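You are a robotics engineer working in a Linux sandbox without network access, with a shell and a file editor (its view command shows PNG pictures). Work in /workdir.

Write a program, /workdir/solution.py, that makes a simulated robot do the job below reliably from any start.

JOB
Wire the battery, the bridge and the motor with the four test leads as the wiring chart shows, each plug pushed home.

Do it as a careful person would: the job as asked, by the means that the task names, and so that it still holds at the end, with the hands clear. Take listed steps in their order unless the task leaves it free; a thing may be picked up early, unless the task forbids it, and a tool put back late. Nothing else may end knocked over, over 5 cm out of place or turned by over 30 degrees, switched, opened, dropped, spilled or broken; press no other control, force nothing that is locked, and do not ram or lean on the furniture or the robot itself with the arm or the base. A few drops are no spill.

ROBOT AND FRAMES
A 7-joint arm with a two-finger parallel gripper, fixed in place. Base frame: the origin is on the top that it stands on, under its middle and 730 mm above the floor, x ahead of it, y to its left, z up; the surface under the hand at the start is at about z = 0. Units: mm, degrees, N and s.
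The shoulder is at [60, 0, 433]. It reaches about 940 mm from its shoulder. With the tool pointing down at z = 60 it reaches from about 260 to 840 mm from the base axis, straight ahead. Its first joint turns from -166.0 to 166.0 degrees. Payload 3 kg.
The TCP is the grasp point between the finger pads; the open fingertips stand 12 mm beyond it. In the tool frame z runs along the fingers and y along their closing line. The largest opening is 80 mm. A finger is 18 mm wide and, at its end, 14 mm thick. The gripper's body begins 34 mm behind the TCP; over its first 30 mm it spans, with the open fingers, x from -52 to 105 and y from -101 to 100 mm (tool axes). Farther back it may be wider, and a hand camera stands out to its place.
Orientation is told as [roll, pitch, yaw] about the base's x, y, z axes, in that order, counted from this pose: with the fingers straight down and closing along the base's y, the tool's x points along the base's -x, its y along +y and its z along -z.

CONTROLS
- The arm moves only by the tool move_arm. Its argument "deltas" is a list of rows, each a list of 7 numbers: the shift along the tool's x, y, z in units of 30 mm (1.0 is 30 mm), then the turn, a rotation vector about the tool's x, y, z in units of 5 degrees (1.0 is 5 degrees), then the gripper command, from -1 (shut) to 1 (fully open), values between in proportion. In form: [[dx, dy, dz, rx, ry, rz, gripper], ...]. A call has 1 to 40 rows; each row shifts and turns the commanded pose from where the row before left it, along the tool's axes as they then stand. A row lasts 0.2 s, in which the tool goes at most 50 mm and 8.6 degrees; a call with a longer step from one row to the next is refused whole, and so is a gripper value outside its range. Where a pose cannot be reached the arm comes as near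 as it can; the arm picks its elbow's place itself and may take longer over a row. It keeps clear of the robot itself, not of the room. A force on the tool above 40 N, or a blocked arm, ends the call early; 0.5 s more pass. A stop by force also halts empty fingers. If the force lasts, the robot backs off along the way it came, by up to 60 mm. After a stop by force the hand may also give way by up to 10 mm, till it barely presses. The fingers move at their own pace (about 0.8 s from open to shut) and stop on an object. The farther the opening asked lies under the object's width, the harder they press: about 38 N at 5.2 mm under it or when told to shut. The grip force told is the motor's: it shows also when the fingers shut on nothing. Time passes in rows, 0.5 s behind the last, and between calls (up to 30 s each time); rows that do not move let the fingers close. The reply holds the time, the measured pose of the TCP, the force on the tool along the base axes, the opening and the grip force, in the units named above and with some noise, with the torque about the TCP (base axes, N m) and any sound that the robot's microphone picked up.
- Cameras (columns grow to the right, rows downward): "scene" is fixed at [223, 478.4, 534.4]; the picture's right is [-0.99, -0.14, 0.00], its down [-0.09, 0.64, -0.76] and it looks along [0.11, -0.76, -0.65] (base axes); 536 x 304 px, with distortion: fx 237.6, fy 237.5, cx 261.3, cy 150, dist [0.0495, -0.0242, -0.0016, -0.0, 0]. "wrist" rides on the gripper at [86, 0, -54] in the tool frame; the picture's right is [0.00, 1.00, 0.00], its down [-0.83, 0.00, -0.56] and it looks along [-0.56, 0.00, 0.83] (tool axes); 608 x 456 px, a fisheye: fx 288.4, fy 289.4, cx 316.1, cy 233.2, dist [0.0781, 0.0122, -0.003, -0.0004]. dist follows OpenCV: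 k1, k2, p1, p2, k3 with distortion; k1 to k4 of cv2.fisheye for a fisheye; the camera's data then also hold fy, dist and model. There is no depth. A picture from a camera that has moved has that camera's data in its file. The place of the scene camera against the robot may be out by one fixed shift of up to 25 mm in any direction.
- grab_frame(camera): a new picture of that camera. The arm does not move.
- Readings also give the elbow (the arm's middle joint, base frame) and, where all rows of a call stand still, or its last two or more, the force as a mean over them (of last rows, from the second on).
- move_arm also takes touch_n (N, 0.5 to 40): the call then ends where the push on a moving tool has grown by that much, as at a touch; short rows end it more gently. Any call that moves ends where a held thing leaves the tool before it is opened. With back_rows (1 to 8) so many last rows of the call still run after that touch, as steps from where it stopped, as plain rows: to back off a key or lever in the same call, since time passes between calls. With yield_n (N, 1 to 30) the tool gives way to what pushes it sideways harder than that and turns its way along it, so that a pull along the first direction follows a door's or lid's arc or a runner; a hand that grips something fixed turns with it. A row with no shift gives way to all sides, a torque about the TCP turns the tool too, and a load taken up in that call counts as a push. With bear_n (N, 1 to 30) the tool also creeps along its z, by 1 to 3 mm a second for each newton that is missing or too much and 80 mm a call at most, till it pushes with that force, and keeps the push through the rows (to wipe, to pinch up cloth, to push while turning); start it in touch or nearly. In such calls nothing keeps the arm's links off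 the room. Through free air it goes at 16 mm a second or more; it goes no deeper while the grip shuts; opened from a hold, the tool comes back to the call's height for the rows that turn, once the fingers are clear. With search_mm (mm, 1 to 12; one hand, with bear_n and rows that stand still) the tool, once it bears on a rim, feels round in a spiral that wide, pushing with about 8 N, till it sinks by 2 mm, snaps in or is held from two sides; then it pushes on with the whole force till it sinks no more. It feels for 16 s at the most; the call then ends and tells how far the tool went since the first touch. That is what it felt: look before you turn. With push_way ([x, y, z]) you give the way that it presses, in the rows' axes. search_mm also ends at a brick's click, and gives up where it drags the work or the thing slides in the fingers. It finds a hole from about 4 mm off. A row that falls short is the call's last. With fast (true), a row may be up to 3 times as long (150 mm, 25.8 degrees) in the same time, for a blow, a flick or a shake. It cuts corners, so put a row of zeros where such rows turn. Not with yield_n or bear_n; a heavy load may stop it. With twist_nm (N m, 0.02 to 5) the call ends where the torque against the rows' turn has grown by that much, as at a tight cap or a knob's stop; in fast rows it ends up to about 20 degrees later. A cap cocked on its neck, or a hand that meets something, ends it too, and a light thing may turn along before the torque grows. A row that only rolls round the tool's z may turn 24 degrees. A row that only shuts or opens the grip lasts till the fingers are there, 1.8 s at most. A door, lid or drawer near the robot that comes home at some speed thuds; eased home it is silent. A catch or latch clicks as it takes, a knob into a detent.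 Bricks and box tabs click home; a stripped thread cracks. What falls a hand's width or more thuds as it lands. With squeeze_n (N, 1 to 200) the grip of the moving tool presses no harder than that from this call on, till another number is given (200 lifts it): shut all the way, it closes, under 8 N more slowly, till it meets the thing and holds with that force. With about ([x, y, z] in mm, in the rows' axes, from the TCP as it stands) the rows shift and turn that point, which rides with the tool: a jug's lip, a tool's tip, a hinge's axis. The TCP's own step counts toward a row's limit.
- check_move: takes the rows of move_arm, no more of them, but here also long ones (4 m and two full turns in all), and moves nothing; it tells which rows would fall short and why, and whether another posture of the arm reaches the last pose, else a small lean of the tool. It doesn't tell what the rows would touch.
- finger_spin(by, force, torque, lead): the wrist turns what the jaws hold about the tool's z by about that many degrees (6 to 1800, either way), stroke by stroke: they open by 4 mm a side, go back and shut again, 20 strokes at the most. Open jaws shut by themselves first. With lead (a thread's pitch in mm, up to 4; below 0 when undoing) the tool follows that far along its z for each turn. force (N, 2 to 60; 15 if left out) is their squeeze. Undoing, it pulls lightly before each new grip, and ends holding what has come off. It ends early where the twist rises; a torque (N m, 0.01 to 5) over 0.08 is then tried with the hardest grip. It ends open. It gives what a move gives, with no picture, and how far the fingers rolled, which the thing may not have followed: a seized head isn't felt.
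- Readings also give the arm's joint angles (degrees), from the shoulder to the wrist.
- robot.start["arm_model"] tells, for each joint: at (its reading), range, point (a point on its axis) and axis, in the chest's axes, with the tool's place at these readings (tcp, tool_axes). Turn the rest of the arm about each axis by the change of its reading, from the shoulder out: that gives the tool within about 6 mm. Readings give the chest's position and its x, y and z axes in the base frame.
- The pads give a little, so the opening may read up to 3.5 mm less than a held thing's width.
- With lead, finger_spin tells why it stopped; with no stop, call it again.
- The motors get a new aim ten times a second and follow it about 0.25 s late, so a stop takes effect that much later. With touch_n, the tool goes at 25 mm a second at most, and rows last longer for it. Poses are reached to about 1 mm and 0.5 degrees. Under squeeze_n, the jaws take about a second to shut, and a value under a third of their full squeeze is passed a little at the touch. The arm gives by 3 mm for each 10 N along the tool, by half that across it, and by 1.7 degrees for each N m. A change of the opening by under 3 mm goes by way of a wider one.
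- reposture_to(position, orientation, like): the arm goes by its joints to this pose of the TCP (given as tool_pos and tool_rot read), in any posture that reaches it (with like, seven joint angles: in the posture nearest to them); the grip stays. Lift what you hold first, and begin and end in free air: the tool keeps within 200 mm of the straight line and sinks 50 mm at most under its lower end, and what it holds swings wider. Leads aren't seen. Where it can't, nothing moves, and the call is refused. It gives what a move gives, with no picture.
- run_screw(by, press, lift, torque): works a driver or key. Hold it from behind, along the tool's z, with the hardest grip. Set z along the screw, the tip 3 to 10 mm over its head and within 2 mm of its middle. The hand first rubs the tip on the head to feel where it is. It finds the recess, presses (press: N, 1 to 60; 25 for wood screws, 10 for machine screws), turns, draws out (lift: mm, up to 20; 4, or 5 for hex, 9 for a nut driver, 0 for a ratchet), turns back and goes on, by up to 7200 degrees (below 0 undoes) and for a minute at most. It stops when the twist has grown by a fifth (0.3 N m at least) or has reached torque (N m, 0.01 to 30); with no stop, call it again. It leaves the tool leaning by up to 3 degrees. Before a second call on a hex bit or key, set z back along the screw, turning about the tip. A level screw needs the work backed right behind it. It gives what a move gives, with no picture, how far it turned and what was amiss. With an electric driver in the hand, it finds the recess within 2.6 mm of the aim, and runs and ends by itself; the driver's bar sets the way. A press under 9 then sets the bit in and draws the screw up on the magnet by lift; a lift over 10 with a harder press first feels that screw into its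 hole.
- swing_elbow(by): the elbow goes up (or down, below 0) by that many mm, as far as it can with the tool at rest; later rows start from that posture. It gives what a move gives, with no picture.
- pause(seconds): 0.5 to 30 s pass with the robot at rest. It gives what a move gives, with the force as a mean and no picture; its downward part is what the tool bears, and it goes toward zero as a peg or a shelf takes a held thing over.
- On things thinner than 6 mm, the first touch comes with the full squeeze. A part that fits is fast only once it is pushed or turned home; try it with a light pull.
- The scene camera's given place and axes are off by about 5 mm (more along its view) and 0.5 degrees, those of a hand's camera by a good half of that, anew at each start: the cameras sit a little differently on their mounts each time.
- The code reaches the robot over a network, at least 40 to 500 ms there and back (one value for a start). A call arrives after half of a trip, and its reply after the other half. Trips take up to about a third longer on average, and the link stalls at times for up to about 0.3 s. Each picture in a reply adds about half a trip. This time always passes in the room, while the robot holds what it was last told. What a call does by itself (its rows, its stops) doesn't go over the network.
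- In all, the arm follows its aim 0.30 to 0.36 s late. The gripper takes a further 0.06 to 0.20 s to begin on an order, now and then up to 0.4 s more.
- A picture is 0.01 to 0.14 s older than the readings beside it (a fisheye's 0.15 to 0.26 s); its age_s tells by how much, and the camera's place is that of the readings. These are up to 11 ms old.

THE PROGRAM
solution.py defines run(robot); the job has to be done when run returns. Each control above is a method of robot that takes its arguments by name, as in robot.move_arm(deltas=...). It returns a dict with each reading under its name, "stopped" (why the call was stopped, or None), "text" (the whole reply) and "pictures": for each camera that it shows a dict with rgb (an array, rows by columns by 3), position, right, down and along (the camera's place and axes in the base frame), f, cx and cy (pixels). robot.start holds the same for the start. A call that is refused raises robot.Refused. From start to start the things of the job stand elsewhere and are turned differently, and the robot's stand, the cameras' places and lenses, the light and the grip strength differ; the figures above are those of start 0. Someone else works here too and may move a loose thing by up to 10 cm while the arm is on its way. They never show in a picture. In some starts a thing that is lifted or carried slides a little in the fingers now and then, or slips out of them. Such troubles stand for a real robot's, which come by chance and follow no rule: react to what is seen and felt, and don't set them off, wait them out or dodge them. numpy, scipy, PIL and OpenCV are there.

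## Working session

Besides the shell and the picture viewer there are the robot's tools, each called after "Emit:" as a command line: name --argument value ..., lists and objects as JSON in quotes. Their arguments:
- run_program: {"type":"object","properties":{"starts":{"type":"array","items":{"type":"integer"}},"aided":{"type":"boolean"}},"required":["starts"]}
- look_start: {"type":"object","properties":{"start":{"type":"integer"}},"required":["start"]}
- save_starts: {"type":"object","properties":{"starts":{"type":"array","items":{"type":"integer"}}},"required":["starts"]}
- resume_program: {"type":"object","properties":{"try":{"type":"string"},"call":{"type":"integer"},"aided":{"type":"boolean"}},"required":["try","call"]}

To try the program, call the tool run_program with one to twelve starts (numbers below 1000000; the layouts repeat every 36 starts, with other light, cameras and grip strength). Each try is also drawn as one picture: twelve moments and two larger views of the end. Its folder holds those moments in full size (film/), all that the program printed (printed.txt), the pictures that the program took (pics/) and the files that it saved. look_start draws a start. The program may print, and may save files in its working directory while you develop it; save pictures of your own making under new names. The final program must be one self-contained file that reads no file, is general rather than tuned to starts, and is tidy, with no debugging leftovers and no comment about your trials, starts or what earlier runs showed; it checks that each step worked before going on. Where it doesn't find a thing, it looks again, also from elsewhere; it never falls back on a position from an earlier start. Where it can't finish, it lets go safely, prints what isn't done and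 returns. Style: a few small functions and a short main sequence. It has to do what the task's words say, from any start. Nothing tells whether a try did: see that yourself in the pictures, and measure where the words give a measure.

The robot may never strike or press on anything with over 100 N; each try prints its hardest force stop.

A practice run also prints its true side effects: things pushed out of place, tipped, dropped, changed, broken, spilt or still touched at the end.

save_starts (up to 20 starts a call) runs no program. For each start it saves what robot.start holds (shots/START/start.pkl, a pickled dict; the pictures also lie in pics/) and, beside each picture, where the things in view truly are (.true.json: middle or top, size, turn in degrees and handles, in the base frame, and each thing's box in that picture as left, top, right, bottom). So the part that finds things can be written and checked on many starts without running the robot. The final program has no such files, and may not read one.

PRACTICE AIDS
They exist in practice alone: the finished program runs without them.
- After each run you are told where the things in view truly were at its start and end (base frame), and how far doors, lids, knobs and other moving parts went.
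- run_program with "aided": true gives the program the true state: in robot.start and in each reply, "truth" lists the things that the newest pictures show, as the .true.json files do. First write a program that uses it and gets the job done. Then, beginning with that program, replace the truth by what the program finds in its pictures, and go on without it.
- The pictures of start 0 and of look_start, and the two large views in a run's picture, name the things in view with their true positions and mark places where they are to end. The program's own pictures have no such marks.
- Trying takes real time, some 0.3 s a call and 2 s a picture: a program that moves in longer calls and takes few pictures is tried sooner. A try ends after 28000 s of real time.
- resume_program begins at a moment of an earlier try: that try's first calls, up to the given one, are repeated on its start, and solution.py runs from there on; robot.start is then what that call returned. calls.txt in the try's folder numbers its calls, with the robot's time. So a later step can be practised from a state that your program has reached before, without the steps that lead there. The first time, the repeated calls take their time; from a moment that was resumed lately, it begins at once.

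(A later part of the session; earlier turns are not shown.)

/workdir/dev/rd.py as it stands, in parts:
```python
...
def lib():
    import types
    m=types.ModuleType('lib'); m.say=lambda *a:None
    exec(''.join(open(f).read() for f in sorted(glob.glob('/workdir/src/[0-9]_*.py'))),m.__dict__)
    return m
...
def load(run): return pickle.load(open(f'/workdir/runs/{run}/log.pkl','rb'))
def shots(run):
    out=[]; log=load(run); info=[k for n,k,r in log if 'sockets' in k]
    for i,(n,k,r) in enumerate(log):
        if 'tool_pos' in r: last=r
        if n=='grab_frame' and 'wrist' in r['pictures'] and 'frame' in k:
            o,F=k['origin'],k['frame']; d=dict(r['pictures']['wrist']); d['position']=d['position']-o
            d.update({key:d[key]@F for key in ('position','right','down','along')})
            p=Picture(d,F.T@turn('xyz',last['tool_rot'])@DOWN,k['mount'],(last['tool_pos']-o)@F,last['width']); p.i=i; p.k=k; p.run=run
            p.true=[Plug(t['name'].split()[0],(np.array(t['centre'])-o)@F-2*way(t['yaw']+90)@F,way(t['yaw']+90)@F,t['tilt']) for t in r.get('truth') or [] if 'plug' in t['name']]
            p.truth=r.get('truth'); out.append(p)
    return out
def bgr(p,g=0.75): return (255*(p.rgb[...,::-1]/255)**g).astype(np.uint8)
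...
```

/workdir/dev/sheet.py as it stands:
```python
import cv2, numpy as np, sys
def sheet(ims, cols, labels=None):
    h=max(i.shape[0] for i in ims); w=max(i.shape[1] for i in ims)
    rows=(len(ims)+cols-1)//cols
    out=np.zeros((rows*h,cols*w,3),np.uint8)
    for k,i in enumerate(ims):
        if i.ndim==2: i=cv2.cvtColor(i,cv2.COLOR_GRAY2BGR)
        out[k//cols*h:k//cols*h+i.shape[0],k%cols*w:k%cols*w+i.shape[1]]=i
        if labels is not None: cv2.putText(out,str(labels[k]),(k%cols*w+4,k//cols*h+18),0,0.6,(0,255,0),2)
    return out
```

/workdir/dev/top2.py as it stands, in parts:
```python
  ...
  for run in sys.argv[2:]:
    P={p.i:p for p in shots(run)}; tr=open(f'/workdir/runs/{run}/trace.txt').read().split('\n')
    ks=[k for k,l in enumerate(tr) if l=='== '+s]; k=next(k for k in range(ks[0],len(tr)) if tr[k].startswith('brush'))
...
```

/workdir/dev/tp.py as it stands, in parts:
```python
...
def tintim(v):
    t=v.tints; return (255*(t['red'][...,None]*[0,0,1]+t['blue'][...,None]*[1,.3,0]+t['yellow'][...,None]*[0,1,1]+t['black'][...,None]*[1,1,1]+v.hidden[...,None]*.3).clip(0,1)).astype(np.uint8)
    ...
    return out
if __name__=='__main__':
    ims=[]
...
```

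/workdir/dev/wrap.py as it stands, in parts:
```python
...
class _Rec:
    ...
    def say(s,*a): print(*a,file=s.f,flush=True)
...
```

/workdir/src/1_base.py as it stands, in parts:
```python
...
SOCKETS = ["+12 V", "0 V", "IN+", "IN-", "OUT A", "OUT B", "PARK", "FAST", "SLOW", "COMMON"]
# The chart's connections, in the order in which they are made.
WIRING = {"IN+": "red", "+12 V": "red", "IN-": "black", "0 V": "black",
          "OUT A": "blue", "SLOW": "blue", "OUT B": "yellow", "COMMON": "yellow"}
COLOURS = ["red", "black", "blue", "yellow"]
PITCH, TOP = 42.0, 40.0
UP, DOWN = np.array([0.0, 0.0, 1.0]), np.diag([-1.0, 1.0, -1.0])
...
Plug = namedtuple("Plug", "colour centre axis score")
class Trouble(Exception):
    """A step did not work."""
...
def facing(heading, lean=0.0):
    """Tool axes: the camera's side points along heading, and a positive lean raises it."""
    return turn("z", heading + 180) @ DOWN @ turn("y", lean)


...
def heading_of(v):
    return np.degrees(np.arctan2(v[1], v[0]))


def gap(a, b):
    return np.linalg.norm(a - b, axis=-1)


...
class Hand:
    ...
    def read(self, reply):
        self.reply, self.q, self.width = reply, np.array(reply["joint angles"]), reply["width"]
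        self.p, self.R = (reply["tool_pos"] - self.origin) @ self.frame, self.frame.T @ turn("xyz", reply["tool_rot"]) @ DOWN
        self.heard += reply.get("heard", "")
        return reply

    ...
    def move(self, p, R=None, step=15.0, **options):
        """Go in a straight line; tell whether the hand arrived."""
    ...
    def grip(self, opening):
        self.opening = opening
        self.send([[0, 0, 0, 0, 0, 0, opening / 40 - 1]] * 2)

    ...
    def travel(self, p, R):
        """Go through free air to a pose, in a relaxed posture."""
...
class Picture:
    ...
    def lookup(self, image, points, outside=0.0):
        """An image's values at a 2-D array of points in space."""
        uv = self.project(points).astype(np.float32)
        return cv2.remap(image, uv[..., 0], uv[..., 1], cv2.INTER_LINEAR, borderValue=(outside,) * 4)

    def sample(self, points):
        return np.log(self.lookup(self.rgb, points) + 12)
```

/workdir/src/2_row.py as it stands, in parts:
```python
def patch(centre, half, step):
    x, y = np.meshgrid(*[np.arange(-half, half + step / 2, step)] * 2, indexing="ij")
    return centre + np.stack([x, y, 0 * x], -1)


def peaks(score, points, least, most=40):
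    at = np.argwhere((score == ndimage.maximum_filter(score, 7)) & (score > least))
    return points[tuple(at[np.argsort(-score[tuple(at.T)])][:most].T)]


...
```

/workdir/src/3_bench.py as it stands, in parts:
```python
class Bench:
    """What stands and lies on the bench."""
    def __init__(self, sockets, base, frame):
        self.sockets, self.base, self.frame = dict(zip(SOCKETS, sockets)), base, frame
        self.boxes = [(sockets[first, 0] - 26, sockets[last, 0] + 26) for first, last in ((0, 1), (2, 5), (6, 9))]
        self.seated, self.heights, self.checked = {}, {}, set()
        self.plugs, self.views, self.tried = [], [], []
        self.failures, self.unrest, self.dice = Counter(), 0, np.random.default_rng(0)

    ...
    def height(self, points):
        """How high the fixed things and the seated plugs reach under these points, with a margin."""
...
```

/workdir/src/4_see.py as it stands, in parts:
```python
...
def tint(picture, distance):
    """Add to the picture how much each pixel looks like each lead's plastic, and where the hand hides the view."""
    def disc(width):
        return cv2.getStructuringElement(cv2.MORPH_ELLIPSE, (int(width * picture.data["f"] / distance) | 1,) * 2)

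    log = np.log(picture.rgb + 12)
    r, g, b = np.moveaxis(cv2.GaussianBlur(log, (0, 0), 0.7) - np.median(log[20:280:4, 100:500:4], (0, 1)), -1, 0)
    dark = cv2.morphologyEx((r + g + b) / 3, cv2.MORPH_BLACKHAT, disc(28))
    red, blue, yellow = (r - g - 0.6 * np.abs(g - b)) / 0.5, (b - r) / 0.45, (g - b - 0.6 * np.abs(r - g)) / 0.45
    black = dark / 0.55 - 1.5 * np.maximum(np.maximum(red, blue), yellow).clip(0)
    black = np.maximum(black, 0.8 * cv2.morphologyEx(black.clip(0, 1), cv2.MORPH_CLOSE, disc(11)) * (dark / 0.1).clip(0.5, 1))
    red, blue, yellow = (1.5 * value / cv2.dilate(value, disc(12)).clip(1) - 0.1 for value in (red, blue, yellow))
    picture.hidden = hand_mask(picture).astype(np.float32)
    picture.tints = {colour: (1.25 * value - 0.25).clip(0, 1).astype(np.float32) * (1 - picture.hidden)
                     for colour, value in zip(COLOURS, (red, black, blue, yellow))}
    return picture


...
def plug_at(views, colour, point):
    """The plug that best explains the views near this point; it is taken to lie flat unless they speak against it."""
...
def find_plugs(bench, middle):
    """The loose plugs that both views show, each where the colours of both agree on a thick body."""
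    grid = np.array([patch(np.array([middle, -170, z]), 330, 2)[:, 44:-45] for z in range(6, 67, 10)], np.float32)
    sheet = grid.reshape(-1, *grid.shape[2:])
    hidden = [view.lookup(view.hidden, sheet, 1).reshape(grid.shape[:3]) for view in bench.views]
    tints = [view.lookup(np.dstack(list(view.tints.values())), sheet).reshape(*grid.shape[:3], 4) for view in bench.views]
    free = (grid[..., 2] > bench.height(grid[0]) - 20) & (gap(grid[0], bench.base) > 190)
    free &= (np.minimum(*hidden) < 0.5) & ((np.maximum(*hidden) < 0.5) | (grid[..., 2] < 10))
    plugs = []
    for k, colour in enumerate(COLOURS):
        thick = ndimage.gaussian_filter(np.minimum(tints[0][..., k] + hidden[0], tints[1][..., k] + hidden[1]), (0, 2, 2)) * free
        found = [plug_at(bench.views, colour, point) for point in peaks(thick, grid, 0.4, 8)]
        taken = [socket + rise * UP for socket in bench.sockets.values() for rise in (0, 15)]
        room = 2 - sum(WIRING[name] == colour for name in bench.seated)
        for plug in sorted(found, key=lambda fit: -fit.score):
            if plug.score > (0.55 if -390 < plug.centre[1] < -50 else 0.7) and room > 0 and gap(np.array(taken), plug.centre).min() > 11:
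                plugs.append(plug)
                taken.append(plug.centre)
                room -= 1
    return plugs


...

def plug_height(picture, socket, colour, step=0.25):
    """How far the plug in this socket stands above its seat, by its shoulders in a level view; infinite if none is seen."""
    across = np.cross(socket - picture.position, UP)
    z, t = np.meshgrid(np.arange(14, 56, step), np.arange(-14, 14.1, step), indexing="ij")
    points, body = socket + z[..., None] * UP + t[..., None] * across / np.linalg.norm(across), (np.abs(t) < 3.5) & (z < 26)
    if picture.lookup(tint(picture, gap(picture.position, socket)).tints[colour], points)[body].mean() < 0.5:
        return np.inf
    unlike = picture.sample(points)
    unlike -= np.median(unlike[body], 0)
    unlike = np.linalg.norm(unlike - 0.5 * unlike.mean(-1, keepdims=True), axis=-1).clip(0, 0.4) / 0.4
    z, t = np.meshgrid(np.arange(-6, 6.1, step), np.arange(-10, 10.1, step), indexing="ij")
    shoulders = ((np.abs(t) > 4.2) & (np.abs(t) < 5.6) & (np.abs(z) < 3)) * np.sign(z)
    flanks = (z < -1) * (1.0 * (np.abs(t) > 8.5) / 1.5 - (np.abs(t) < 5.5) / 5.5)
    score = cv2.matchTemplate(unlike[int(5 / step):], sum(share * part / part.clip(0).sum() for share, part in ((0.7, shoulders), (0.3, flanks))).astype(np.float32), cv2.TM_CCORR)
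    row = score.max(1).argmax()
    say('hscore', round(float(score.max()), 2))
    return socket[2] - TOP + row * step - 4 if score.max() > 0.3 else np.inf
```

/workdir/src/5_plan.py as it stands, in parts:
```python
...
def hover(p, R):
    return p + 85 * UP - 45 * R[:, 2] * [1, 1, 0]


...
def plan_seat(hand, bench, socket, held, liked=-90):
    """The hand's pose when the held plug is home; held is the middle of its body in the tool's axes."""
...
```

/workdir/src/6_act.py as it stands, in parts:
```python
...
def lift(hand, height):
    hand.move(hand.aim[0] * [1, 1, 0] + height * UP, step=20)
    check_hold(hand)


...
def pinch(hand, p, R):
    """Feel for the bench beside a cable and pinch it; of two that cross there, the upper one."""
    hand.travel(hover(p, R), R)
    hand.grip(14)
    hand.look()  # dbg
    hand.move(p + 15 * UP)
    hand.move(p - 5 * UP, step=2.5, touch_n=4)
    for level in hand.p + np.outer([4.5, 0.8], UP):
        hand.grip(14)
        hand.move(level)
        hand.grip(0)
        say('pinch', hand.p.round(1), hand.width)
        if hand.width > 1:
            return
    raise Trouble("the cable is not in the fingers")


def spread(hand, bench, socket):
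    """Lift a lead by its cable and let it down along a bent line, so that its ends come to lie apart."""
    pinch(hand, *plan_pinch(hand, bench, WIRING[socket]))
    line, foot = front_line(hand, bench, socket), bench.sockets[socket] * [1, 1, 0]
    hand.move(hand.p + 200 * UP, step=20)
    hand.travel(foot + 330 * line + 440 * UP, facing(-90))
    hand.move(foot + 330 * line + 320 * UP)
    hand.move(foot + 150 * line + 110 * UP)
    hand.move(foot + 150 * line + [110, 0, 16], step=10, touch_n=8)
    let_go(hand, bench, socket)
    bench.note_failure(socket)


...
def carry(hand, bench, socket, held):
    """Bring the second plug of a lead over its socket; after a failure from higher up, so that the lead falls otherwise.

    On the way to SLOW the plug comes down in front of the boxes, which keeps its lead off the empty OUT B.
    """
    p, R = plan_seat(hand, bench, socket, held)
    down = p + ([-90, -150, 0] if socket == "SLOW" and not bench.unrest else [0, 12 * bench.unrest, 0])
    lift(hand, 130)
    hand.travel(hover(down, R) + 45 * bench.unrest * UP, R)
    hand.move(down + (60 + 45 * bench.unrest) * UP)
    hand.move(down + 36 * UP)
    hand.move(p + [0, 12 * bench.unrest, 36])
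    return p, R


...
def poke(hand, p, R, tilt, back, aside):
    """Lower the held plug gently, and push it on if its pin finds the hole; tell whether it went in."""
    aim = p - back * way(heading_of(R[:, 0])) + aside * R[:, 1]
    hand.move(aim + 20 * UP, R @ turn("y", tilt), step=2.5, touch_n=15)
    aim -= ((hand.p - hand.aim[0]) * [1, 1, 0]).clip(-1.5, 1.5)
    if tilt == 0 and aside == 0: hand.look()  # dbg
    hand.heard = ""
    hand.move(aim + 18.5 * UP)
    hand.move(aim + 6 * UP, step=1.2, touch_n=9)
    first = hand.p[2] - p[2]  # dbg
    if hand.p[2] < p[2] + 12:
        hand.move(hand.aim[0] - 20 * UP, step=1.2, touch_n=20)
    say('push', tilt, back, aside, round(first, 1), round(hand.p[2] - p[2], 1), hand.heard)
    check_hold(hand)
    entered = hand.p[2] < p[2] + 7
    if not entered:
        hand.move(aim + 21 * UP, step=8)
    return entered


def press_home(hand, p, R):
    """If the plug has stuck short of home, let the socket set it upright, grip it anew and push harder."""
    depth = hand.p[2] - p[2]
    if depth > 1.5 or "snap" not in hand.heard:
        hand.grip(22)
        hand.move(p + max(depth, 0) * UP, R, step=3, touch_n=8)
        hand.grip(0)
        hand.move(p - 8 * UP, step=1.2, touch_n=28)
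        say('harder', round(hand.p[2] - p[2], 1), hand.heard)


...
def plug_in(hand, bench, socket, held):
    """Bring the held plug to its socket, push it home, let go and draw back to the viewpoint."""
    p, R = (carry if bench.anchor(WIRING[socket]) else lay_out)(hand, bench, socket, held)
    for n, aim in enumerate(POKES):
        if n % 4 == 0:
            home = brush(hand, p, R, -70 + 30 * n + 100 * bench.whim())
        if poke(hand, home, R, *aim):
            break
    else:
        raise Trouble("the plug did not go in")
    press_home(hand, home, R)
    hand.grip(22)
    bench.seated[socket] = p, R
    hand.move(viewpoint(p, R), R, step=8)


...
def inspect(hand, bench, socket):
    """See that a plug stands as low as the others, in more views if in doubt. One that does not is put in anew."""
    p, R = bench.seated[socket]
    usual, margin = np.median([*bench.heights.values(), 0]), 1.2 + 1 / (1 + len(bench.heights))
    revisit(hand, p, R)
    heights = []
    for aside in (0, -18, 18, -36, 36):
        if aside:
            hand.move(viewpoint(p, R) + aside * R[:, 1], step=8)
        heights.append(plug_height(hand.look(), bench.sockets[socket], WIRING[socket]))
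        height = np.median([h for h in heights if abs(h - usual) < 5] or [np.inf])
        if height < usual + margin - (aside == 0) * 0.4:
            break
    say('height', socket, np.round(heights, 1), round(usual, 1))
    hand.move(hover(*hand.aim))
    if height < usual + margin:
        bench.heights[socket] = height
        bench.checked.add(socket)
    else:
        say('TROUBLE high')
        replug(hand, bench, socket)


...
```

View /workdir/dev/a.png

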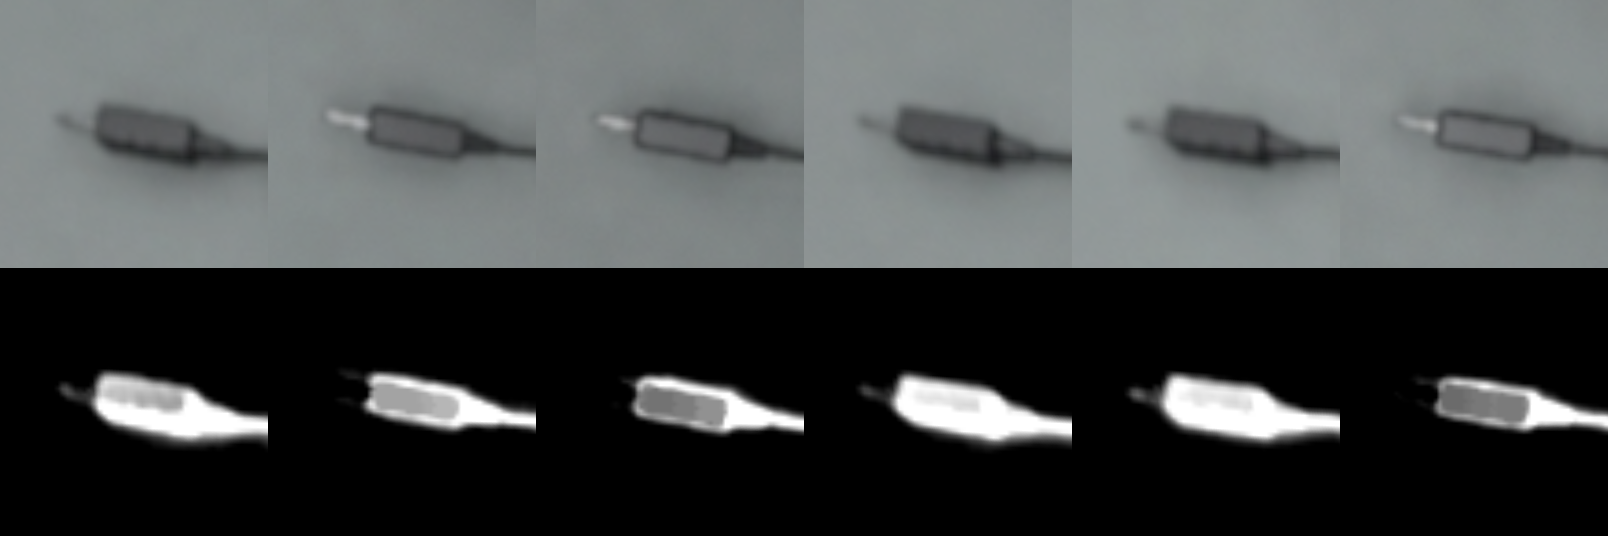

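```bash
cd /workdir; python - <<'E'
def sub(f,a,b):
    s=open(f).read(); assert s.count(a)==1,(f,a,s.count(a)); open(f,'w').write(s.replace(a,b))
sub('src/4_see.py','''        for plug in sorted(found, key=lambda fit: -fit.score):
            if plug.score > (0.55 if -390 < plug.centre[1] < -50 else 0.7) and room > 0 and gap(np.array(taken), plug.centre).min() > 11:
''','''        for plug in sorted(found, key=credit, reverse=True):
            if credit(plug) > 0.55 and room > 0 and gap(np.array(taken), plug.centre).min() > 11:
''')
sub('src/4_see.py','''    """The loose plugs that both views show, each where the colours of both agree on a thick body."""
''','''    """The loose plugs that both views show, each where the colours of both agree on a thick body."""
    def credit(plug):
        return plug.score - (0 if -390 < plug.centre[1] < -50 else 0.15) - (plug.centre[2] < bench.height(plug.centre) - 1)

''')
E
cd dev; cat > mk3.py <<'E'
from rd import *
import os
C=[]
for run in sorted(os.listdir('../runs')):
    if run[:3] not in('019','020','021'): continue
    P=shots(run); n=0
    for a,b in zip(P,P[1:]):
        if 'sockets' in b.k and '0 V' not in b.k['seated'] and 'IN+' in b.k['seated'] and ('+12 V' in b.k['seated']):
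            n+=1
            if n>5: break
            C.append((run,(a.position[0]+b.position[0])/2,b.k['sockets'],-b.k['origin']@b.k['frame'],b.k['frame'],b.k['seated'],[(v.data,v.tool,v.k['mount'],v.tcp,v.opening,v.i,[tuple(t) for t in v.true]) for v in(a,b)]))
pickle.dump(C,open('cases3.pkl','wb')); print(len(C))
E
python mk3.py; cat > ev3.py <<'E'
import rd,ev2,types,glob
from tp import *
from multiprocessing import Pool
C=pickle.load(open('cases3.pkl','rb'))
src=''.join(open(f).read() for f in sorted(glob.glob('/workdir/src/[0-9]_*.py'))).replace("for k, colour in enumerate(COLOURS):\n        thick","for k, colour in [(1,'black')]:\n        thick")
def run(arg):
    a,b=arg; assert a in src
    m=types.ModuleType('l'); m.say=lambda *a:None; exec(src.replace(a,b),m.__dict__)
    def case(k):
        run,mid,S,base,F,seated,V=C[k]; bench=m.Bench(S,base,F); bench.seated=dict.fromkeys(seated); bench.views=[]
        for d,tool,mount,tcp,op,i,true in V:
            v=m.tint(m.Picture(d,tool,mount,tcp,op),340); v.i=i; v.true=[Plug(*t) for t in true if t[0]=='black']; bench.views.append(v)
        return run,bench,mid
    ev2.case=case; ev2.find_plugs=m.find_plugs
    rows=sum(map(ev2.one,range(len(C))),[]); np.set_printoptions(precision=2)
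    h=np.array([r[5:] for r in rows if r[0]=='hit']); out=f"{b[:60]}\n {len(h)} score {np.percentile(h[:,0],[0,10,50])} err {np.percentile(h[:,1],[50,90,100])} ang {np.percentile(h[:,2],[50,90,100])}"
    for kind in ('miss','false'):
        R=[r for r in rows if r[0]==kind]; out+=f'\n {kind} {len(R)} '+' '.join(f"{r[1][9:]}/{r[2]}{[int(a) for a in r[4]]}{round(float(r[5]),2) or ''}".replace(' ','') for r in R)
    return out
if __name__=='__main__':
    a='0.8 * cv2.morphologyEx(black.clip(0, 1), cv2.MORPH_CLOSE, disc(11)) * (dark / 0.1).clip(0.5, 1)'
    V=[a,a.replace('0.8 *','1.0 *'),a.replace('0.8 *','1.2 *').replace('clip(0.5','clip(0.33'),a.replace('0.8 *','1.2 *').replace('0.1).clip(0.5','0.15).clip(0.33')]
    for o in Pool(2).map(run,[(a,b) for b in V],1): print(o)
E
time python ev3.py
```

```text
61
0.8 * cv2.morphologyEx(black.clip(0, 1), cv2.MORPH_CLOSE, di
 89 score [0.68 0.78 0.86] err [0.89 1.79 3.07] ang [ 0.54 15.44 85.03]
 miss 7 14/126[240,-194,6] 8/109[136,-127,6] 1/84[248,-152,6] 11/126[131,-311,6] 12/117[152,-170,6] 2/148[158,-306,6] 8/126[157,-254,6]
 false 1 12/117[50,-7,50]0.72
1.0 * cv2.morphologyEx(black.clip(0, 1), cv2.MORPH_CLOSE, di
 89 score [0.69 0.83 0.89] err [0.91 1.55 3.01] ang [ 0.54 17.18 85.07]
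 miss 7 14/126[240,-194,6] 17/111[165,-120,6] 35/92[151,-122,6] 11/126[131,-311,6] 12/117[152,-170,6] 2/148[158,-306,6] 2/238[116,-299,6]
 false 3 17/111[166,-123,18]0.9 35/92[149,-126,17]0.87 12/117[154,-185,45]0.6
1.2 * cv2.morphologyEx(black.clip(0, 1), cv2.MORPH_CLOSE, di
 92 score [0.56 0.83 0.88] err [0.92 1.53 7.55] ang [ 0.55 17.62 84.89]
 miss 4 17/111[165,-120,6] 35/92[151,-122,6] 11/126[131,-311,6] 12/117[135,-168,6]
 false 4 17/111[166,-123,16]0.9 35/92[149,-126,18]0.87 11/126[257,49,6]0.71 12/117[50,-7,49]0.75
1.2 * cv2.morphologyEx(black.clip(0, 1), cv2.MORPH_CLOSE, di
 92 score [0.56 0.83 0.88] err [0.9  1.57 7.55] ang [ 0.52 17.7  85.12]
 miss 4 17/111[165,-120,6] 35/92[151,-122,6] 11/126[131,-311,6] 12/117[135,-168,6]
 false 3 17/111[166,-123,16]0.91 35/92[149,-126,18]0.87 12/117[50,-7,49]0.75
real	2m51.718s
user	4m59.915s
sys	0m32.561s
```

```bash
cd /workdir/dev; cat > dbg3.py <<'E'
from tp import *
C=pickle.load(open('cases3.pkl','rb')); tiles=[]
for run,mid,S,base,F,seated,V in C:
    if f'{run[9:]}/{V[1][5]}' not in sys.argv[1:]: continue
    bench=Bench(S,base,F); bench.seated=dict.fromkeys(seated); bench.views=[tint(Picture(*v[:5]),340) for v in V]
    grid = np.array([patch(np.array([mid, -170, z]), 330, 2)[:, 44:-45] for z in range(6, 67, 10)], np.float32)
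    sh = grid.reshape(-1, *grid.shape[2:])
    hidden = [view.lookup(view.hidden, sh, 1).reshape(grid.shape[:3]) for view in bench.views]
    tints = [view.lookup(view.tints['black'], sh).reshape(*grid.shape[:3]) for view in bench.views]
    free = (grid[..., 2] > bench.height(grid[0]) - 20) & (gap(grid[0], bench.base) > 190)
    free &= (np.minimum(*hidden) < 0.5) & ((np.maximum(*hidden) < 0.5) | (grid[..., 2] < 10))
    thick = ndimage.gaussian_filter(np.minimum(tints[0] + hidden[0], tints[1] + hidden[1]), (0, 2, 2)) * free
    print(run,V[1][5],[(t[1].round().tolist(),round(heading_of(t[2])),t[3]) for t in V[1][6] if t[0]=='black' and t[1][2]<30])
    for n,pt in enumerate(peaks(thick,grid,.4,30)):
        if pt[1]<-60:
            p=plug_at(bench.views,'black',pt); print('  ',n,pt,p.centre,p.axis,round(p.score,2))
    for v in bench.views: tiles.append(np.vstack([v.lookup(bgr(v),patch(np.array([170,-200,6]),150,1.2)),v.lookup(tintim(v),patch(np.array([170,-200,6]),150,1.2))]))
cv2.imwrite('a.png',sheet(tiles,6))
E
python dbg3.py 14/126 8/109 1/84 11/126 12/117 2/148
```

```text
020_start14 126 [([240.0, -194.0, 6.0], 1, 90), ([240.0, -152.0, 6.0], 1, 90)]
   6 [ 228.8 -152.     6. ] [ 240.5 -152.2    6. ] [1. 0. 0.] 0.85
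   9 [ 248.8 -194.     6. ] [ 240.6 -194.1    6. ] [1. 0. 0.] 0.81
   11 [ 226.8 -194.     6. ] [ 240.7 -194.1    6. ] [1. 0. 0.] 0.81
   24 [ 268.8 -402.     6. ] [ 271.8 -406.9   18.8] [-0.9  0.1 -0.4] 0.6
   25 [ 344.8 -406.     6. ] [ 342.  -415.6   14.1] [-0.2  0.9  0.5] 0.6
   26 [ 208.8 -406.     6. ] [ 208.  -420.1   15.3] [ 0.   0.8 -0.6] 0.6
   27 [ 230.8 -404.     6. ] [ 230.  -418.1   15.3] [ 0.   0.8 -0.6] 0.6
   28 [ 322.8 -402.     6. ] [ 320.  -411.6   14.1] [ 0.9  0.1 -0.5] 0.6
   29 [ 190.8 -408.     6. ] [ 190.  -422.1   15.3] [ 0.   0.8 -0.6] 0.6
020_start8 109 [([136.0, -127.0, 6.0], 137, 90), ([125.0, -93.0, 6.0], 109, 90)]
   0 [124.7 -90.    6. ] [122.7 -91.4   6. ] [0.9 0.4 0. ] 0.91
   9 [ 138.7 -124.     6. ] [ 131.9 -124.5    6. ] [ 1. -0.  0.] 0.85
   11 [  70.7 -120.     6. ] [  68.  -121.4    6. ] [1.  0.2 0. ] 0.69
   13 [   8.7 -134.    26. ] [  12.9 -133.4   18.4] [-0.9 -0.2  0.4] 0.68
   17 [ 116.7 -126.    66. ] [ 121.2 -124.9   69.4] [0.8 0.1 0.7] 0.66
   23 [ 202.7 -408.     6. ] [ 201.9 -422.1   15.3] [ 0.   0.8 -0.6] 0.6
   24 [ 220.7 -406.     6. ] [ 219.9 -420.1   15.3] [ 0.   0.8 -0.6] 0.6
   25 [ 244.7 -404.     6. ] [ 243.9 -418.1   15.3] [ 0.   0.8 -0.6] 0.6
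   26 [ 364.7 -408.     6. ] [ 354.1 -422.9    6. ] [0. 1. 0.] 0.6
   27 [ 300.7 -402.     6. ] [ 297.9 -409.    16.7] [-0.9  0.  -0.5] 0.6
   28 [ 356.7 -406.     6. ] [ 353.2 -421.6    6. ] [-0.5  0.8  0. ] 0.6
021_start1 84 [([248.0, -152.0, 6.0], 14, 90), ([237.0, -112.0, 6.0], 14, 90)]
   1 [ 232.6 -114.     6. ] [ 238.1 -112.2    6. ] [1.  0.2 0. ] 0.89
   8 [ 254.6 -150.     6. ] [ 248.4 -152.6    6. ] [1.  0.3 0. ] 0.83
   9 [ 234.6 -156.     6. ] [ 248.4 -152.5    6. ] [1.  0.3 0. ] 0.83
   13 [ 266.6 -398.     6. ] [ 269.7 -402.9   18.8] [-0.9  0.1 -0.4] 0.6
   14 [ 194.6 -404.     6. ] [ 193.8 -418.1   15.3] [ 0.   0.8 -0.6] 0.6
   15 [ 232.6 -400.     6. ] [ 231.8 -414.1   15.3] [ 0.   0.8 -0.6] 0.6
   16 [ 346.6 -402.     6. ] [ 345.3 -411.9   15.4] [-0.2  0.8  0.5] 0.6
   17 [ 178.6 -406.     6. ] [ 177.8 -420.1   15.3] [ 0.   0.8 -0.6] 0.6
   18 [ 210.6 -402.     6. ] [ 209.8 -416.1   15.3] [ 0.   0.8 -0.6] 0.6
   19 [ 364.6 -406.     6. ] [ 354.8 -420.4    6. ] [-0.1  1.   0. ] 0.6
   21 [ 372.6 -408.     6. ] [ 362.8 -422.4    6. ] [-0.1  1.   0. ] 0.6
   22 [ 164.6 -408.     6. ] [ 163.8 -422.1   15.3] [ 0.   0.8 -0.6] 0.6
   24 [ 338.6 -400.     6. ] [ 331.6 -417.4    6. ] [0.5 0.8 0. ] 0.6
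   25 [ 328.6 -398.     6. ] [ 322.2 -414.5    6. ] [0.8 0.6 0. ] 0.6
   26 [ 356.6 -404.     6. ] [ 346.8 -418.4    6. ] [-0.1  1.   0. ] 0.6
021_start11 126 [([131.0, -311.0, 6.0], -105, 90), ([291.0, -179.0, 7.0], -85, 89)]
   2 [ 292.6 -164.     6. ] [ 292.5 -177.3    6. ] [ 0.1 -1.   0. ] 0.75
   10 [ 136.6 -296.     6. ] [ 132.  -310.6    6. ] [-0.3 -1.   0. ] 0.79
   19 [ 128.6 -318.     6. ] [ 132.  -310.6    6. ] [-0.3 -1.   0. ] 0.79
   22 [ 334.6 -394.     6. ] [ 331.8 -403.6   14.1] [-0.4  0.8  0.5] 0.6
   23 [ 204.6 -396.     6. ] [ 203.8 -410.1   15.3] [ 0.   0.8 -0.6] 0.6
   25 [ 368.6 -402.     6. ] [ 358.  -416.6    6. ] [-0.1  1.   0. ] 0.6
   26 [ 224.6 -394.     6. ] [ 223.8 -408.1   15.3] [ 0.   0.8 -0.6] 0.6
   27 [ 376.6 -404.     6. ] [ 366.  -418.6    6. ] [-0.1  1.   0. ] 0.6
   28 [ 360.6 -400.     6. ] [ 350.  -414.6    6. ] [-0.1  1.   0. ] 0.6
   29 [ 252.6 -392.     6. ] [ 256.1 -400.4   17.6] [-0.9  0.3 -0.4] 0.6
021_start12 117 [([135.0, -168.0, 6.0], -109, 90), ([152.0, -170.0, 6.0], -73, 90)]
   3 [ 139.5 -166.     6. ] [ 146.2 -165.     6. ] [ 1.  -0.2  0. ] 0.52
   7 [ 133.5 -182.     6. ] [ 133.9 -172.8    6. ] [0.3 1.  0. ] 0.7
   9 [ 151.5 -180.    36. ] [ 155.3 -184.9   46.7] [ 0.1  0.9 -0.4] 0.59
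   10 [ 153.5 -166.     6. ] [ 153. -175.    6.] [0.2 1.  0. ] 0.64
   13 [ 109.5 -302.    16. ] [ 108.7 -301.2   12.3] [-0.4 -0.8 -0.4] 0.62
   14 [  69.5 -390.     6. ] [  73.4 -390.4    8.2] [-0.6 -0.5 -0.7] 0.67
   23 [  95.5 -356.     6. ] [  93.4 -362.8    6. ] [-0.3 -1.   0. ] 0.55
   25 [  99.5 -338.     6. ] [  95.2 -357.9    6. ] [-0.2 -1.   0. ] 0.55
   26 [ 403.5 -406.     6. ] [ 400.7 -415.6   14.1] [-0.2  0.9  0.5] 0.6
   27 [ 315.5 -398.     6. ] [ 312.7 -407.6   14.1] [ 0.1  0.1 -1. ] 0.6
   29 [ 225.5 -406.     6. ] [ 224.7 -420.1   15.3] [ 0.   0.8 -0.6] 0.6
021_start2 148 [([158.0, -306.0, 6.0], 79, 90)]
   10 [ 161.3 -288.     6. ] [ 160.  -295.7    6. ] [0.2 1.  0. ] 0.61
   12 [ 273.3 -404.     6. ] [ 276.3 -408.9   18.8] [-0.9  0.1 -0.4] 0.6
   13 [ 321.3 -404.     6. ] [ 318.5 -413.6   14.1] [ 0.1  0.1 -1. ] 0.6
   16 [ 233.3 -406.     6. ] [ 232.5 -420.1   15.3] [ 0.   0.8 -0.6] 0.6
   17 [ 211.3 -408.     6. ] [ 210.5 -422.1   15.3] [ 0.   0.8 -0.6] 0.6
   19 [ 351.3 -408.     6. ] [ 348.5 -417.6   14.1] [-0.4  0.8  0.5] 0.6
   20 [ 343.3 -406.     6. ] [ 336.2 -423.4    6. ] [0.5 0.8 0. ] 0.6
   21 [ 307.3 -396.    16. ] [ 306.5 -411.2   27. ] [ 0.   1.  -0.1] 0.6
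   24 [ 213.3 -370.    56. ] [ 212.5 -384.1   65.3] [ 0.   1.  -0.1] 0.6
   25 [133.3 -80.    6. ] [132.4 -84.7   6. ] [-0.4 -0.9  0. ] 0.43
   26 [ 277.3 -388.    26. ] [ 276.5 -403.2   37. ] [ 0.   0.8 -0.6] 0.6
   28 [ 193.3 -410.     6. ] [ 192.5 -424.1   15.3] [ 0.   0.8 -0.6] 0.6
```

View /workdir/dev/a.png

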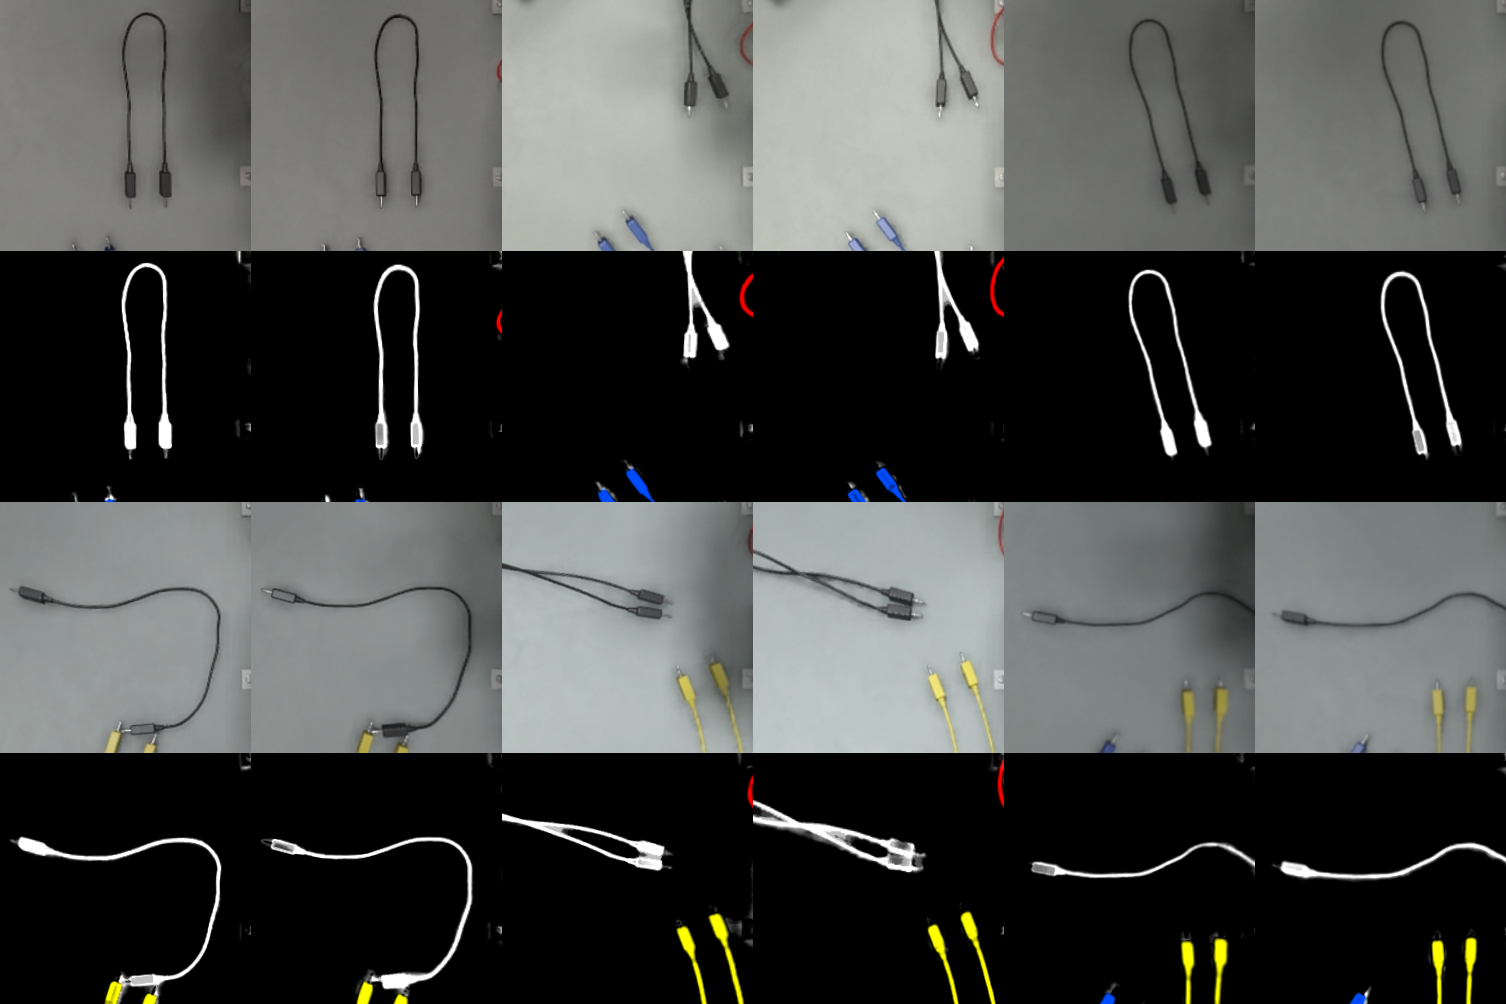

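```bash
cd /workdir; python - <<'E'
def sub(f,a,b):
    s=open(f).read(); assert s.count(a)==1,(f,a,s.count(a)); open(f,'w').write(s.replace(a,b))
sub('src/4_see.py','''    def credit(plug):
        return plug.score - (0 if -390 < plug.centre[1] < -50 else 0.15) - (plug.centre[2] < bench.height(plug.centre) - 1)

''','''    def doubt(points):
        return 0.15 * (np.abs(points[..., 1] + 220) > 170) + (points[..., 2] < bench.height(points) - 1)

''')
sub('src/4_see.py','''    free = (grid[..., 2] > bench.height(grid[0]) - 20) & (gap(grid[0], bench.base) > 190)
    free &= (np.minimum(*hidden) < 0.5) & ((np.maximum(*hidden) < 0.5) | (grid[..., 2] < 10))
''','''    free = (gap(grid[0], bench.base) > 190) & (np.minimum(*hidden) < 0.5) & ((np.maximum(*hidden) < 0.5) | (grid[..., 2] < 10))
    weight = free * (1 - 2 * doubt(grid))
''')
sub('src/4_see.py','(0, 2, 2)) * free','(0, 2, 2)) * weight')
sub('src/4_see.py','peaks(thick, grid, 0.4, 8)','peaks(thick, grid, 0.4, 12)')
sub('src/4_see.py','''        for plug in sorted(found, key=credit, reverse=True):
            if credit(plug) > 0.55 and room''','''        for plug in sorted(found, key=lambda fit: doubt(fit.centre) - fit.score):
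            if plug.score > 0.55 + doubt(plug.centre) and room''')
E
cd dev; time python ev3.py
```

```text
0.8 * cv2.morphologyEx(black.clip(0, 1), cv2.MORPH_CLOSE, di
 95 score [0.64 0.78 0.85] err [0.89 1.57 3.07] ang [ 0.53 17.58 85.03]
 miss 1 2/148[158,-306,6]
 false 1 2/148[160,-296,6]0.61
1.0 * cv2.morphologyEx(black.clip(0, 1), cv2.MORPH_CLOSE, di
 93 score [0.69 0.81 0.89] err [0.92 1.54 4.08] ang [ 0.53 16.63 85.07]
 miss 3 17/111[165,-120,6] 35/92[151,-122,6] 12/117[152,-170,6]
 false 3 17/111[166,-123,18]0.9 35/92[149,-126,17]0.87 12/117[109,-292,6]0.64
1.2 * cv2.morphologyEx(black.clip(0, 1), cv2.MORPH_CLOSE, di
 92 score [0.75 0.83 0.88] err [0.92 1.52 6.03] ang [ 0.54 17.   84.89]
 miss 4 17/111[165,-120,6] 35/92[151,-122,6] 12/117[135,-168,6] 12/117[152,-170,6]
 false 4 17/111[166,-123,16]0.9 35/92[149,-126,18]0.87 12/117[109,-292,6]0.64 12/117[50,-7,49]0.75
1.2 * cv2.morphologyEx(black.clip(0, 1), cv2.MORPH_CLOSE, di
 92 score [0.76 0.83 0.88] err [0.9  1.52 6.03] ang [ 0.52 16.94 85.12]
 miss 4 17/111[165,-120,6] 35/92[151,-122,6] 12/117[135,-168,6] 12/117[152,-170,6]
 false 4 17/111[166,-123,16]0.91 35/92[149,-126,18]0.87 12/117[109,-294,6]0.65 12/117[50,-7,49]0.75
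real	3m11.317s
user	5m33.786s
sys	0m33.289s
```

```bash
cd /workdir/dev; cat > ins2.py <<'E'
from rd import *
import os
from multiprocessing import Pool
def one(run):
    P={p.i:p for p in shots(run)}; tr=open(f'/workdir/runs/{run}/trace.txt').read().split('\n'); S=[p.k['sockets'] for p in P.values() if 'sockets' in p.k][0]; out=[]
    for k,l in enumerate(tr):
        if l.startswith('height'):
            name=l[7:l.index('[')-1]; n=len(l[l.index('[')+1:l.index(']')].split())
            ids=[int(x.split()[0]) for x in tr[:k] if 'grab_frame' in x][-n:]
            for i in ids:
                p=P[i]; j=SOCKETS.index(name); tint(p,gap(p.position,S[j]))
                for jj in (j,j-1,j+1):
                    if not 0<=jj<10 or gap(S[jj],S[j])>50: continue
                    there=[t for t in p.true if gap(t.centre,S[jj]+13*UP)<8]
                    if jj!=j and there: continue
                    across=np.cross(S[jj]-p.position,UP); z,t=np.meshgrid(np.arange(4,28,.5),np.arange(-3.5,3.6,.5),indexing='ij')
                    pts=S[jj]+z[...,None]*UP+t[...,None]*across/np.linalg.norm(across)
                    for c in ([WIRING[name]] if jj==j else COLOURS):
                        v=p.lookup(p.tints[c],pts); out.append((run,i,name,c,bool(there),v.mean(),v[20:44].mean()))
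    return out
R=sum(Pool(2).map(one,[r for r in sorted(os.listdir('../runs')) if r[:3] in('020','021')]),[])
np.set_printoptions(precision=2,suppress=True)
for c in COLOURS:
    for there in (True,False):
        v=np.array([r[5:] for r in R if r[3]==c and r[4]==there]); print(c,there,len(v),np.percentile(v,[0,1,5,50] if there else [50,95,99,100],axis=0).T.tolist().__repr__()[:0],np.percentile(v,[0,1,5,50] if there else [50,95,99,100],axis=0).T.ravel())
print([(r[0][9:],r[1],r[2],round(float(r[5]),2)) for r in R if r[4] and r[5]<.6])
E
time python ins2.py
```

```text
red True 107  [0.71 0.75 0.77 1.   0.5  0.51 0.59 1.  ]
red False 177  [0.   0.06 0.3  0.61 0.   0.   0.36 0.66]
black True 100  [0.76 0.79 0.94 1.   0.62 0.65 0.9  1.  ]
black False 172  [0.26 0.68 0.81 0.91 0.15 0.7  0.93 1.  ]
blue True 92  [0.95 0.96 0.98 1.   0.95 0.98 1.   1.  ]
blue False 172  [0.   0.   0.07 0.16 0.   0.   0.08 0.25]
yellow True 124  [0.81 0.87 0.97 1.   0.96 0.98 1.   1.  ]
yellow False 172  [0.   0.18 0.19 0.19 0.   0.36 0.37 0.38]
[]
real	0m51.332s
user	1m19.525s
sys	0m18.714s
```

```bash
cd /workdir; python - <<'E'
def sub(f,a,b):
    s=open(f).read(); assert s.count(a)==1,(f,a,s.count(a)); open(f,'w').write(s.replace(a,b))
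sub('src/1_base.py','''# The chart's connections, in the order in which they are made.
WIRING = {"IN+": "red", "+12 V": "red", "IN-": "black", "0 V": "black",
          "OUT A": "blue", "SLOW": "blue", "OUT B": "yellow", "COMMON": "yellow"}''','''# The chart's connections, in the order in which they are made: OUT B is filled before the blue lead spans it.
WIRING = {"IN+": "red", "+12 V": "red", "IN-": "black", "0 V": "black",
          "OUT A": "blue", "OUT B": "yellow", "SLOW": "blue", "COMMON": "yellow"}''')
sub('src/6_act.py','''    """Bring the second plug of a lead over its socket; after a failure from higher up, so that the lead falls otherwise.

    On the way to SLOW the plug comes down in front of the boxes, which keeps its lead off the empty OUT B.
    """
    p, R = plan_seat(hand, bench, socket, held)
    down = p + ([-90, -150, 0] if socket == "SLOW" and not bench.unrest else [0, 12 * bench.unrest, 0])
    lift(hand, 130)
    hand.travel(hover(down, R) + 45 * bench.unrest * UP, R)
    hand.move(down + (60 + 45 * bench.unrest) * UP)
    hand.move(down + 36 * UP)
    hand.move(p + [0, 12 * bench.unrest, 36])
''','''    """Bring the second plug of a lead over its socket; after a failure from higher up, so that the lead falls otherwise."""
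    p, R = plan_seat(hand, bench, socket, held)
    lift(hand, 130)
    hand.travel(hover(p, R) + 45 * bench.unrest * UP, R)
    hand.move(p + [0, 12 * bench.unrest, 60 + 45 * bench.unrest])
    hand.move(p + [0, 12 * bench.unrest, 36])
''')
sub('src/6_act.py','''        hand.move(hand.aim[0] - 20 * UP, step=1.2, touch_n=20)
''','''        hand.move(hand.aim[0] * [1, 1, 0] + (p[2] - 5.5) * UP, step=1.2, touch_n=20)
''')
sub('src/6_act.py','''    entered = hand.p[2] < p[2] + 7
''','''    if hand.p[2] < p[2] - 2.5 and "snap" not in hand.heard:
        raise Trouble("the plug has turned in the fingers")
    entered = hand.p[2] < p[2] + 7
''')
sub('src/6_act.py','hand.move(p - 8 * UP, step=1.2, touch_n=28)','hand.move(p - 6.5 * UP, step=1.2, touch_n=28)')
sub('src/6_act.py','''    bench.seated[socket] = p, R
    hand.move(viewpoint''','''    bench.seated[socket], bench.snapped[socket] = (p, R), "snap" in hand.heard
    hand.move(viewpoint''')
sub('src/3_bench.py','self.seated, self.heights, self.checked = {}, {}, set()','self.seated, self.snapped, self.heights, self.checked = {}, {}, {}, set()')
sub('src/6_act.py','''    """See that a plug stands as low as the others, in more views if in doubt. One that does not is put in anew."""
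''','''    """See that a plug stands as low as the others, in more views if in doubt. One that does not is put in anew.

    Where leads hide its shoulders, it is enough that it has snapped in and is still there.
    """
''')
sub('src/6_act.py','''        height = np.median([h for h in heights if abs(h - usual) < 5] or [np.inf])
        if height < usual + margin - (aside == 0) * 0.4:
            break
''','''        likely = [h for h in heights if abs(h - usual) < 5]
        height = np.median(likely or [np.inf])
        if height < usual + margin - (aside == 0) * 0.4:
            break
    else:
        if len(likely) < 2 and bench.snapped[socket] and heights.count(np.inf) < 2:
            height = usual
''')
s=open('src/4_see.py').read(); a=s.index('def plug_height'); 
s=s[:a]+'''def plug_height(picture, socket, colour, step=0.25):
    """How far the plug in this socket stands above its seat, by its shoulders in a level view.

    The height is infinite if the plug's colour is not there, and nan if its shoulders cannot be made out.
    """
    across = np.cross(socket - picture.position, UP)
    z, t = np.meshgrid(np.arange(4, 56, step), np.arange(-14, 14.1, step), indexing="ij")
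    points, body = socket + z[..., None] * UP + t[..., None] * across / np.linalg.norm(across), (np.abs(t) < 3.5) & (z < 27)
    if picture.lookup(tint(picture, gap(picture.position, socket)).tints[colour], points)[body].mean() < 0.55:
        return np.inf
    unlike = picture.sample(points)
    unlike = unlike[z[:, 0] >= 19] - np.median(unlike[body & (z > 14)], 0)
    unlike = np.linalg.norm(unlike - 0.5 * unlike.mean(-1, keepdims=True), axis=-1).clip(0, 0.4) / 0.4
    z, t = np.meshgrid(np.arange(-6, 6.1, step), np.arange(-10, 10.1, step), indexing="ij")
    shoulders = ((np.abs(t) > 4.2) & (np.abs(t) < 5.6) & (np.abs(z) < 3)) * np.sign(z)
    flanks = (z < -1) * (1.0 * (np.abs(t) > 8.5) / 1.5 - (np.abs(t) < 5.5) / 5.5)
    template = sum(share * part / part.clip(0).sum() for share, part in ((0.7, shoulders), (0.3, flanks)))
    score = cv2.matchTemplate(unlike, template.astype(np.float32), cv2.TM_CCORR).max(1)
    return socket[2] - TOP + score.argmax() * step - 4 if score.max() > 0.3 else np.nan
'''
open('src/4_see.py','w').write(s)
sub('src/6_act.py','''    """Feel for the bench beside a cable and pinch it; of two that cross there, the upper one."""''','''    """Feel for the bench on both sides of a cable and pinch it."""''')
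sub('src/6_act.py','''    for level in hand.p + np.outer([4.5, 0.8], UP):
        hand.grip(14)
        hand.move(level)
        hand.grip(0)
        say('pinch', hand.p.round(1), hand.width)
        if hand.width > 1:
            return
    raise Trouble("the cable is not in the fingers")
''','''    hand.move(hand.p + 0.8 * UP)
    hand.grip(0)
    say('pinch', hand.p.round(1), hand.width)
    hand.move(hand.p + 200 * UP, step=10)
    say('pinch', hand.p.round(1), hand.width)
    if hand.width < 1.5:
        raise Trouble("the cable is not in the fingers")
''')
sub('src/6_act.py','''    hand.move(hand.p + 200 * UP, step=20)
    hand.travel(foot + 330 * line + 440 * UP, facing(-90))
    hand.move(foot + 330 * line + 320 * UP)
    hand.move(foot + 150 * line + 110 * UP)
    hand.move(foot + 150 * line + [110, 0, 16], step=10, touch_n=8)
''','''    hand.travel(foot + 250 * line + 400 * UP, facing(-90))
    hand.move(foot + 250 * line + 280 * UP)
    hand.move(foot + 130 * line + 110 * UP)
    hand.move(foot + 130 * line + [110, 0, 16], step=10, touch_n=8)
''')
E
sed -n '/^def pinch/,/^def lay_out/p' src/6_act.py; cd dev; python - <<'E'
from rd import *
for run,ids,name in (('021_start23',[341,343,345,347,349,382,384,386,388,390],'IN+'),('021_start8',[343,345,379,456],'OUT B'),('020_start35',[333,335,337,339,341],None)):
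    P={p.i:p for p in shots(run)}; S=[p.k['sockets'] for p in P.values() if 'sockets' in p.k][0]
    if name is None:
        l=[l for l in open(f'/workdir/runs/{run}/trace.txt') if l.startswith('height') and '-9.' in l][0]; name=l[7:l.index('[')-1]; print(l)
    print([round(float(plug_height(P[i],S[SOCKETS.index(name)],WIRING[name])),1) for i in ids])
E
python ev2.py
```

```text
def pinch(hand, p, R):
    """Feel for the bench on both sides of a cable and pinch it."""
    hand.travel(hover(p, R), R)
    hand.grip(14)
    hand.look()  # dbg
    hand.move(p + 15 * UP)
    hand.move(p - 5 * UP, step=2.5, touch_n=4)
    hand.move(hand.p + 0.8 * UP)
    hand.grip(0)
    say('pinch', hand.p.round(1), hand.width)
    hand.move(hand.p + 200 * UP, step=10)
    say('pinch', hand.p.round(1), hand.width)
    if hand.width < 1.5:
        raise Trouble("the cable is not in the fingers")


def spread(hand, bench, socket):
    """Lift a lead by its cable and let it down along a bent line, so that its ends come to lie apart."""
    pinch(hand, *plan_pinch(hand, bench, WIRING[socket]))
    line, foot = front_line(hand, bench, socket), bench.sockets[socket] * [1, 1, 0]
    hand.travel(foot + 250 * line + 400 * UP, facing(-90))
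    hand.move(foot + 250 * line + 280 * UP)
    hand.move(foot + 130 * line + 110 * UP)
    hand.move(foot + 130 * line + [110, 0, 16], step=10, touch_n=8)
    let_go(hand, bench, socket)
    bench.note_failure(socket)


def lay_out(hand, bench, socket, held):
[nan, nan, nan, nan, nan, inf, inf, inf, inf, inf]
[2.6, 2.6, 2.6, 0.6]
height IN+ [-9. -9. -9. -9. -9.] -0.7

[nan, -0.5, nan, nan, nan]
red 21 score [0.74 0.84 0.9 ] err [1.13 2.21 3.55] ang [ 0.63  1.54 68.37]
black 35 score [0.65 0.77 0.86] err [1.16 4.69 6.49] ang [ 0.49  3.6  89.67]
blue 42 score [0.85 0.87 0.89] err [0.87 1.96 2.18] ang [ 0.49  1.5  73.63]
yellow 55 score [0.59 0.67 0.89] err [1.24 1.83 3.73] ang [ 0.42 33.34 36.07]
miss 9 19/164yel[268,-122,6] 19/414red[24,14,58] 21/83bla[155,-93,6] 21/83blu[221,-215,6] 28/341yel[266,-121,6] 34/111bla[134,-103,10] 26/349yel[324,-196,6] 26/379yel[324,-196,6] 26/396yel[324,-196,6]
false 10 19/164yel[279,-127,6]0.63 19/291red[198,-376,75]0.6 19/414red[13,9,65]0.71 21/83bla[158,-95,15]0.83 21/83blu[230,-215,10]0.7 28/341yel[278,-121,6]0.72 34/111bla[133,-62,15]0.66 26/349yel[333,-372,58]0.63 26/379yel[332,-354,54]0.6 26/396yel[325,-378,78]0.6
```

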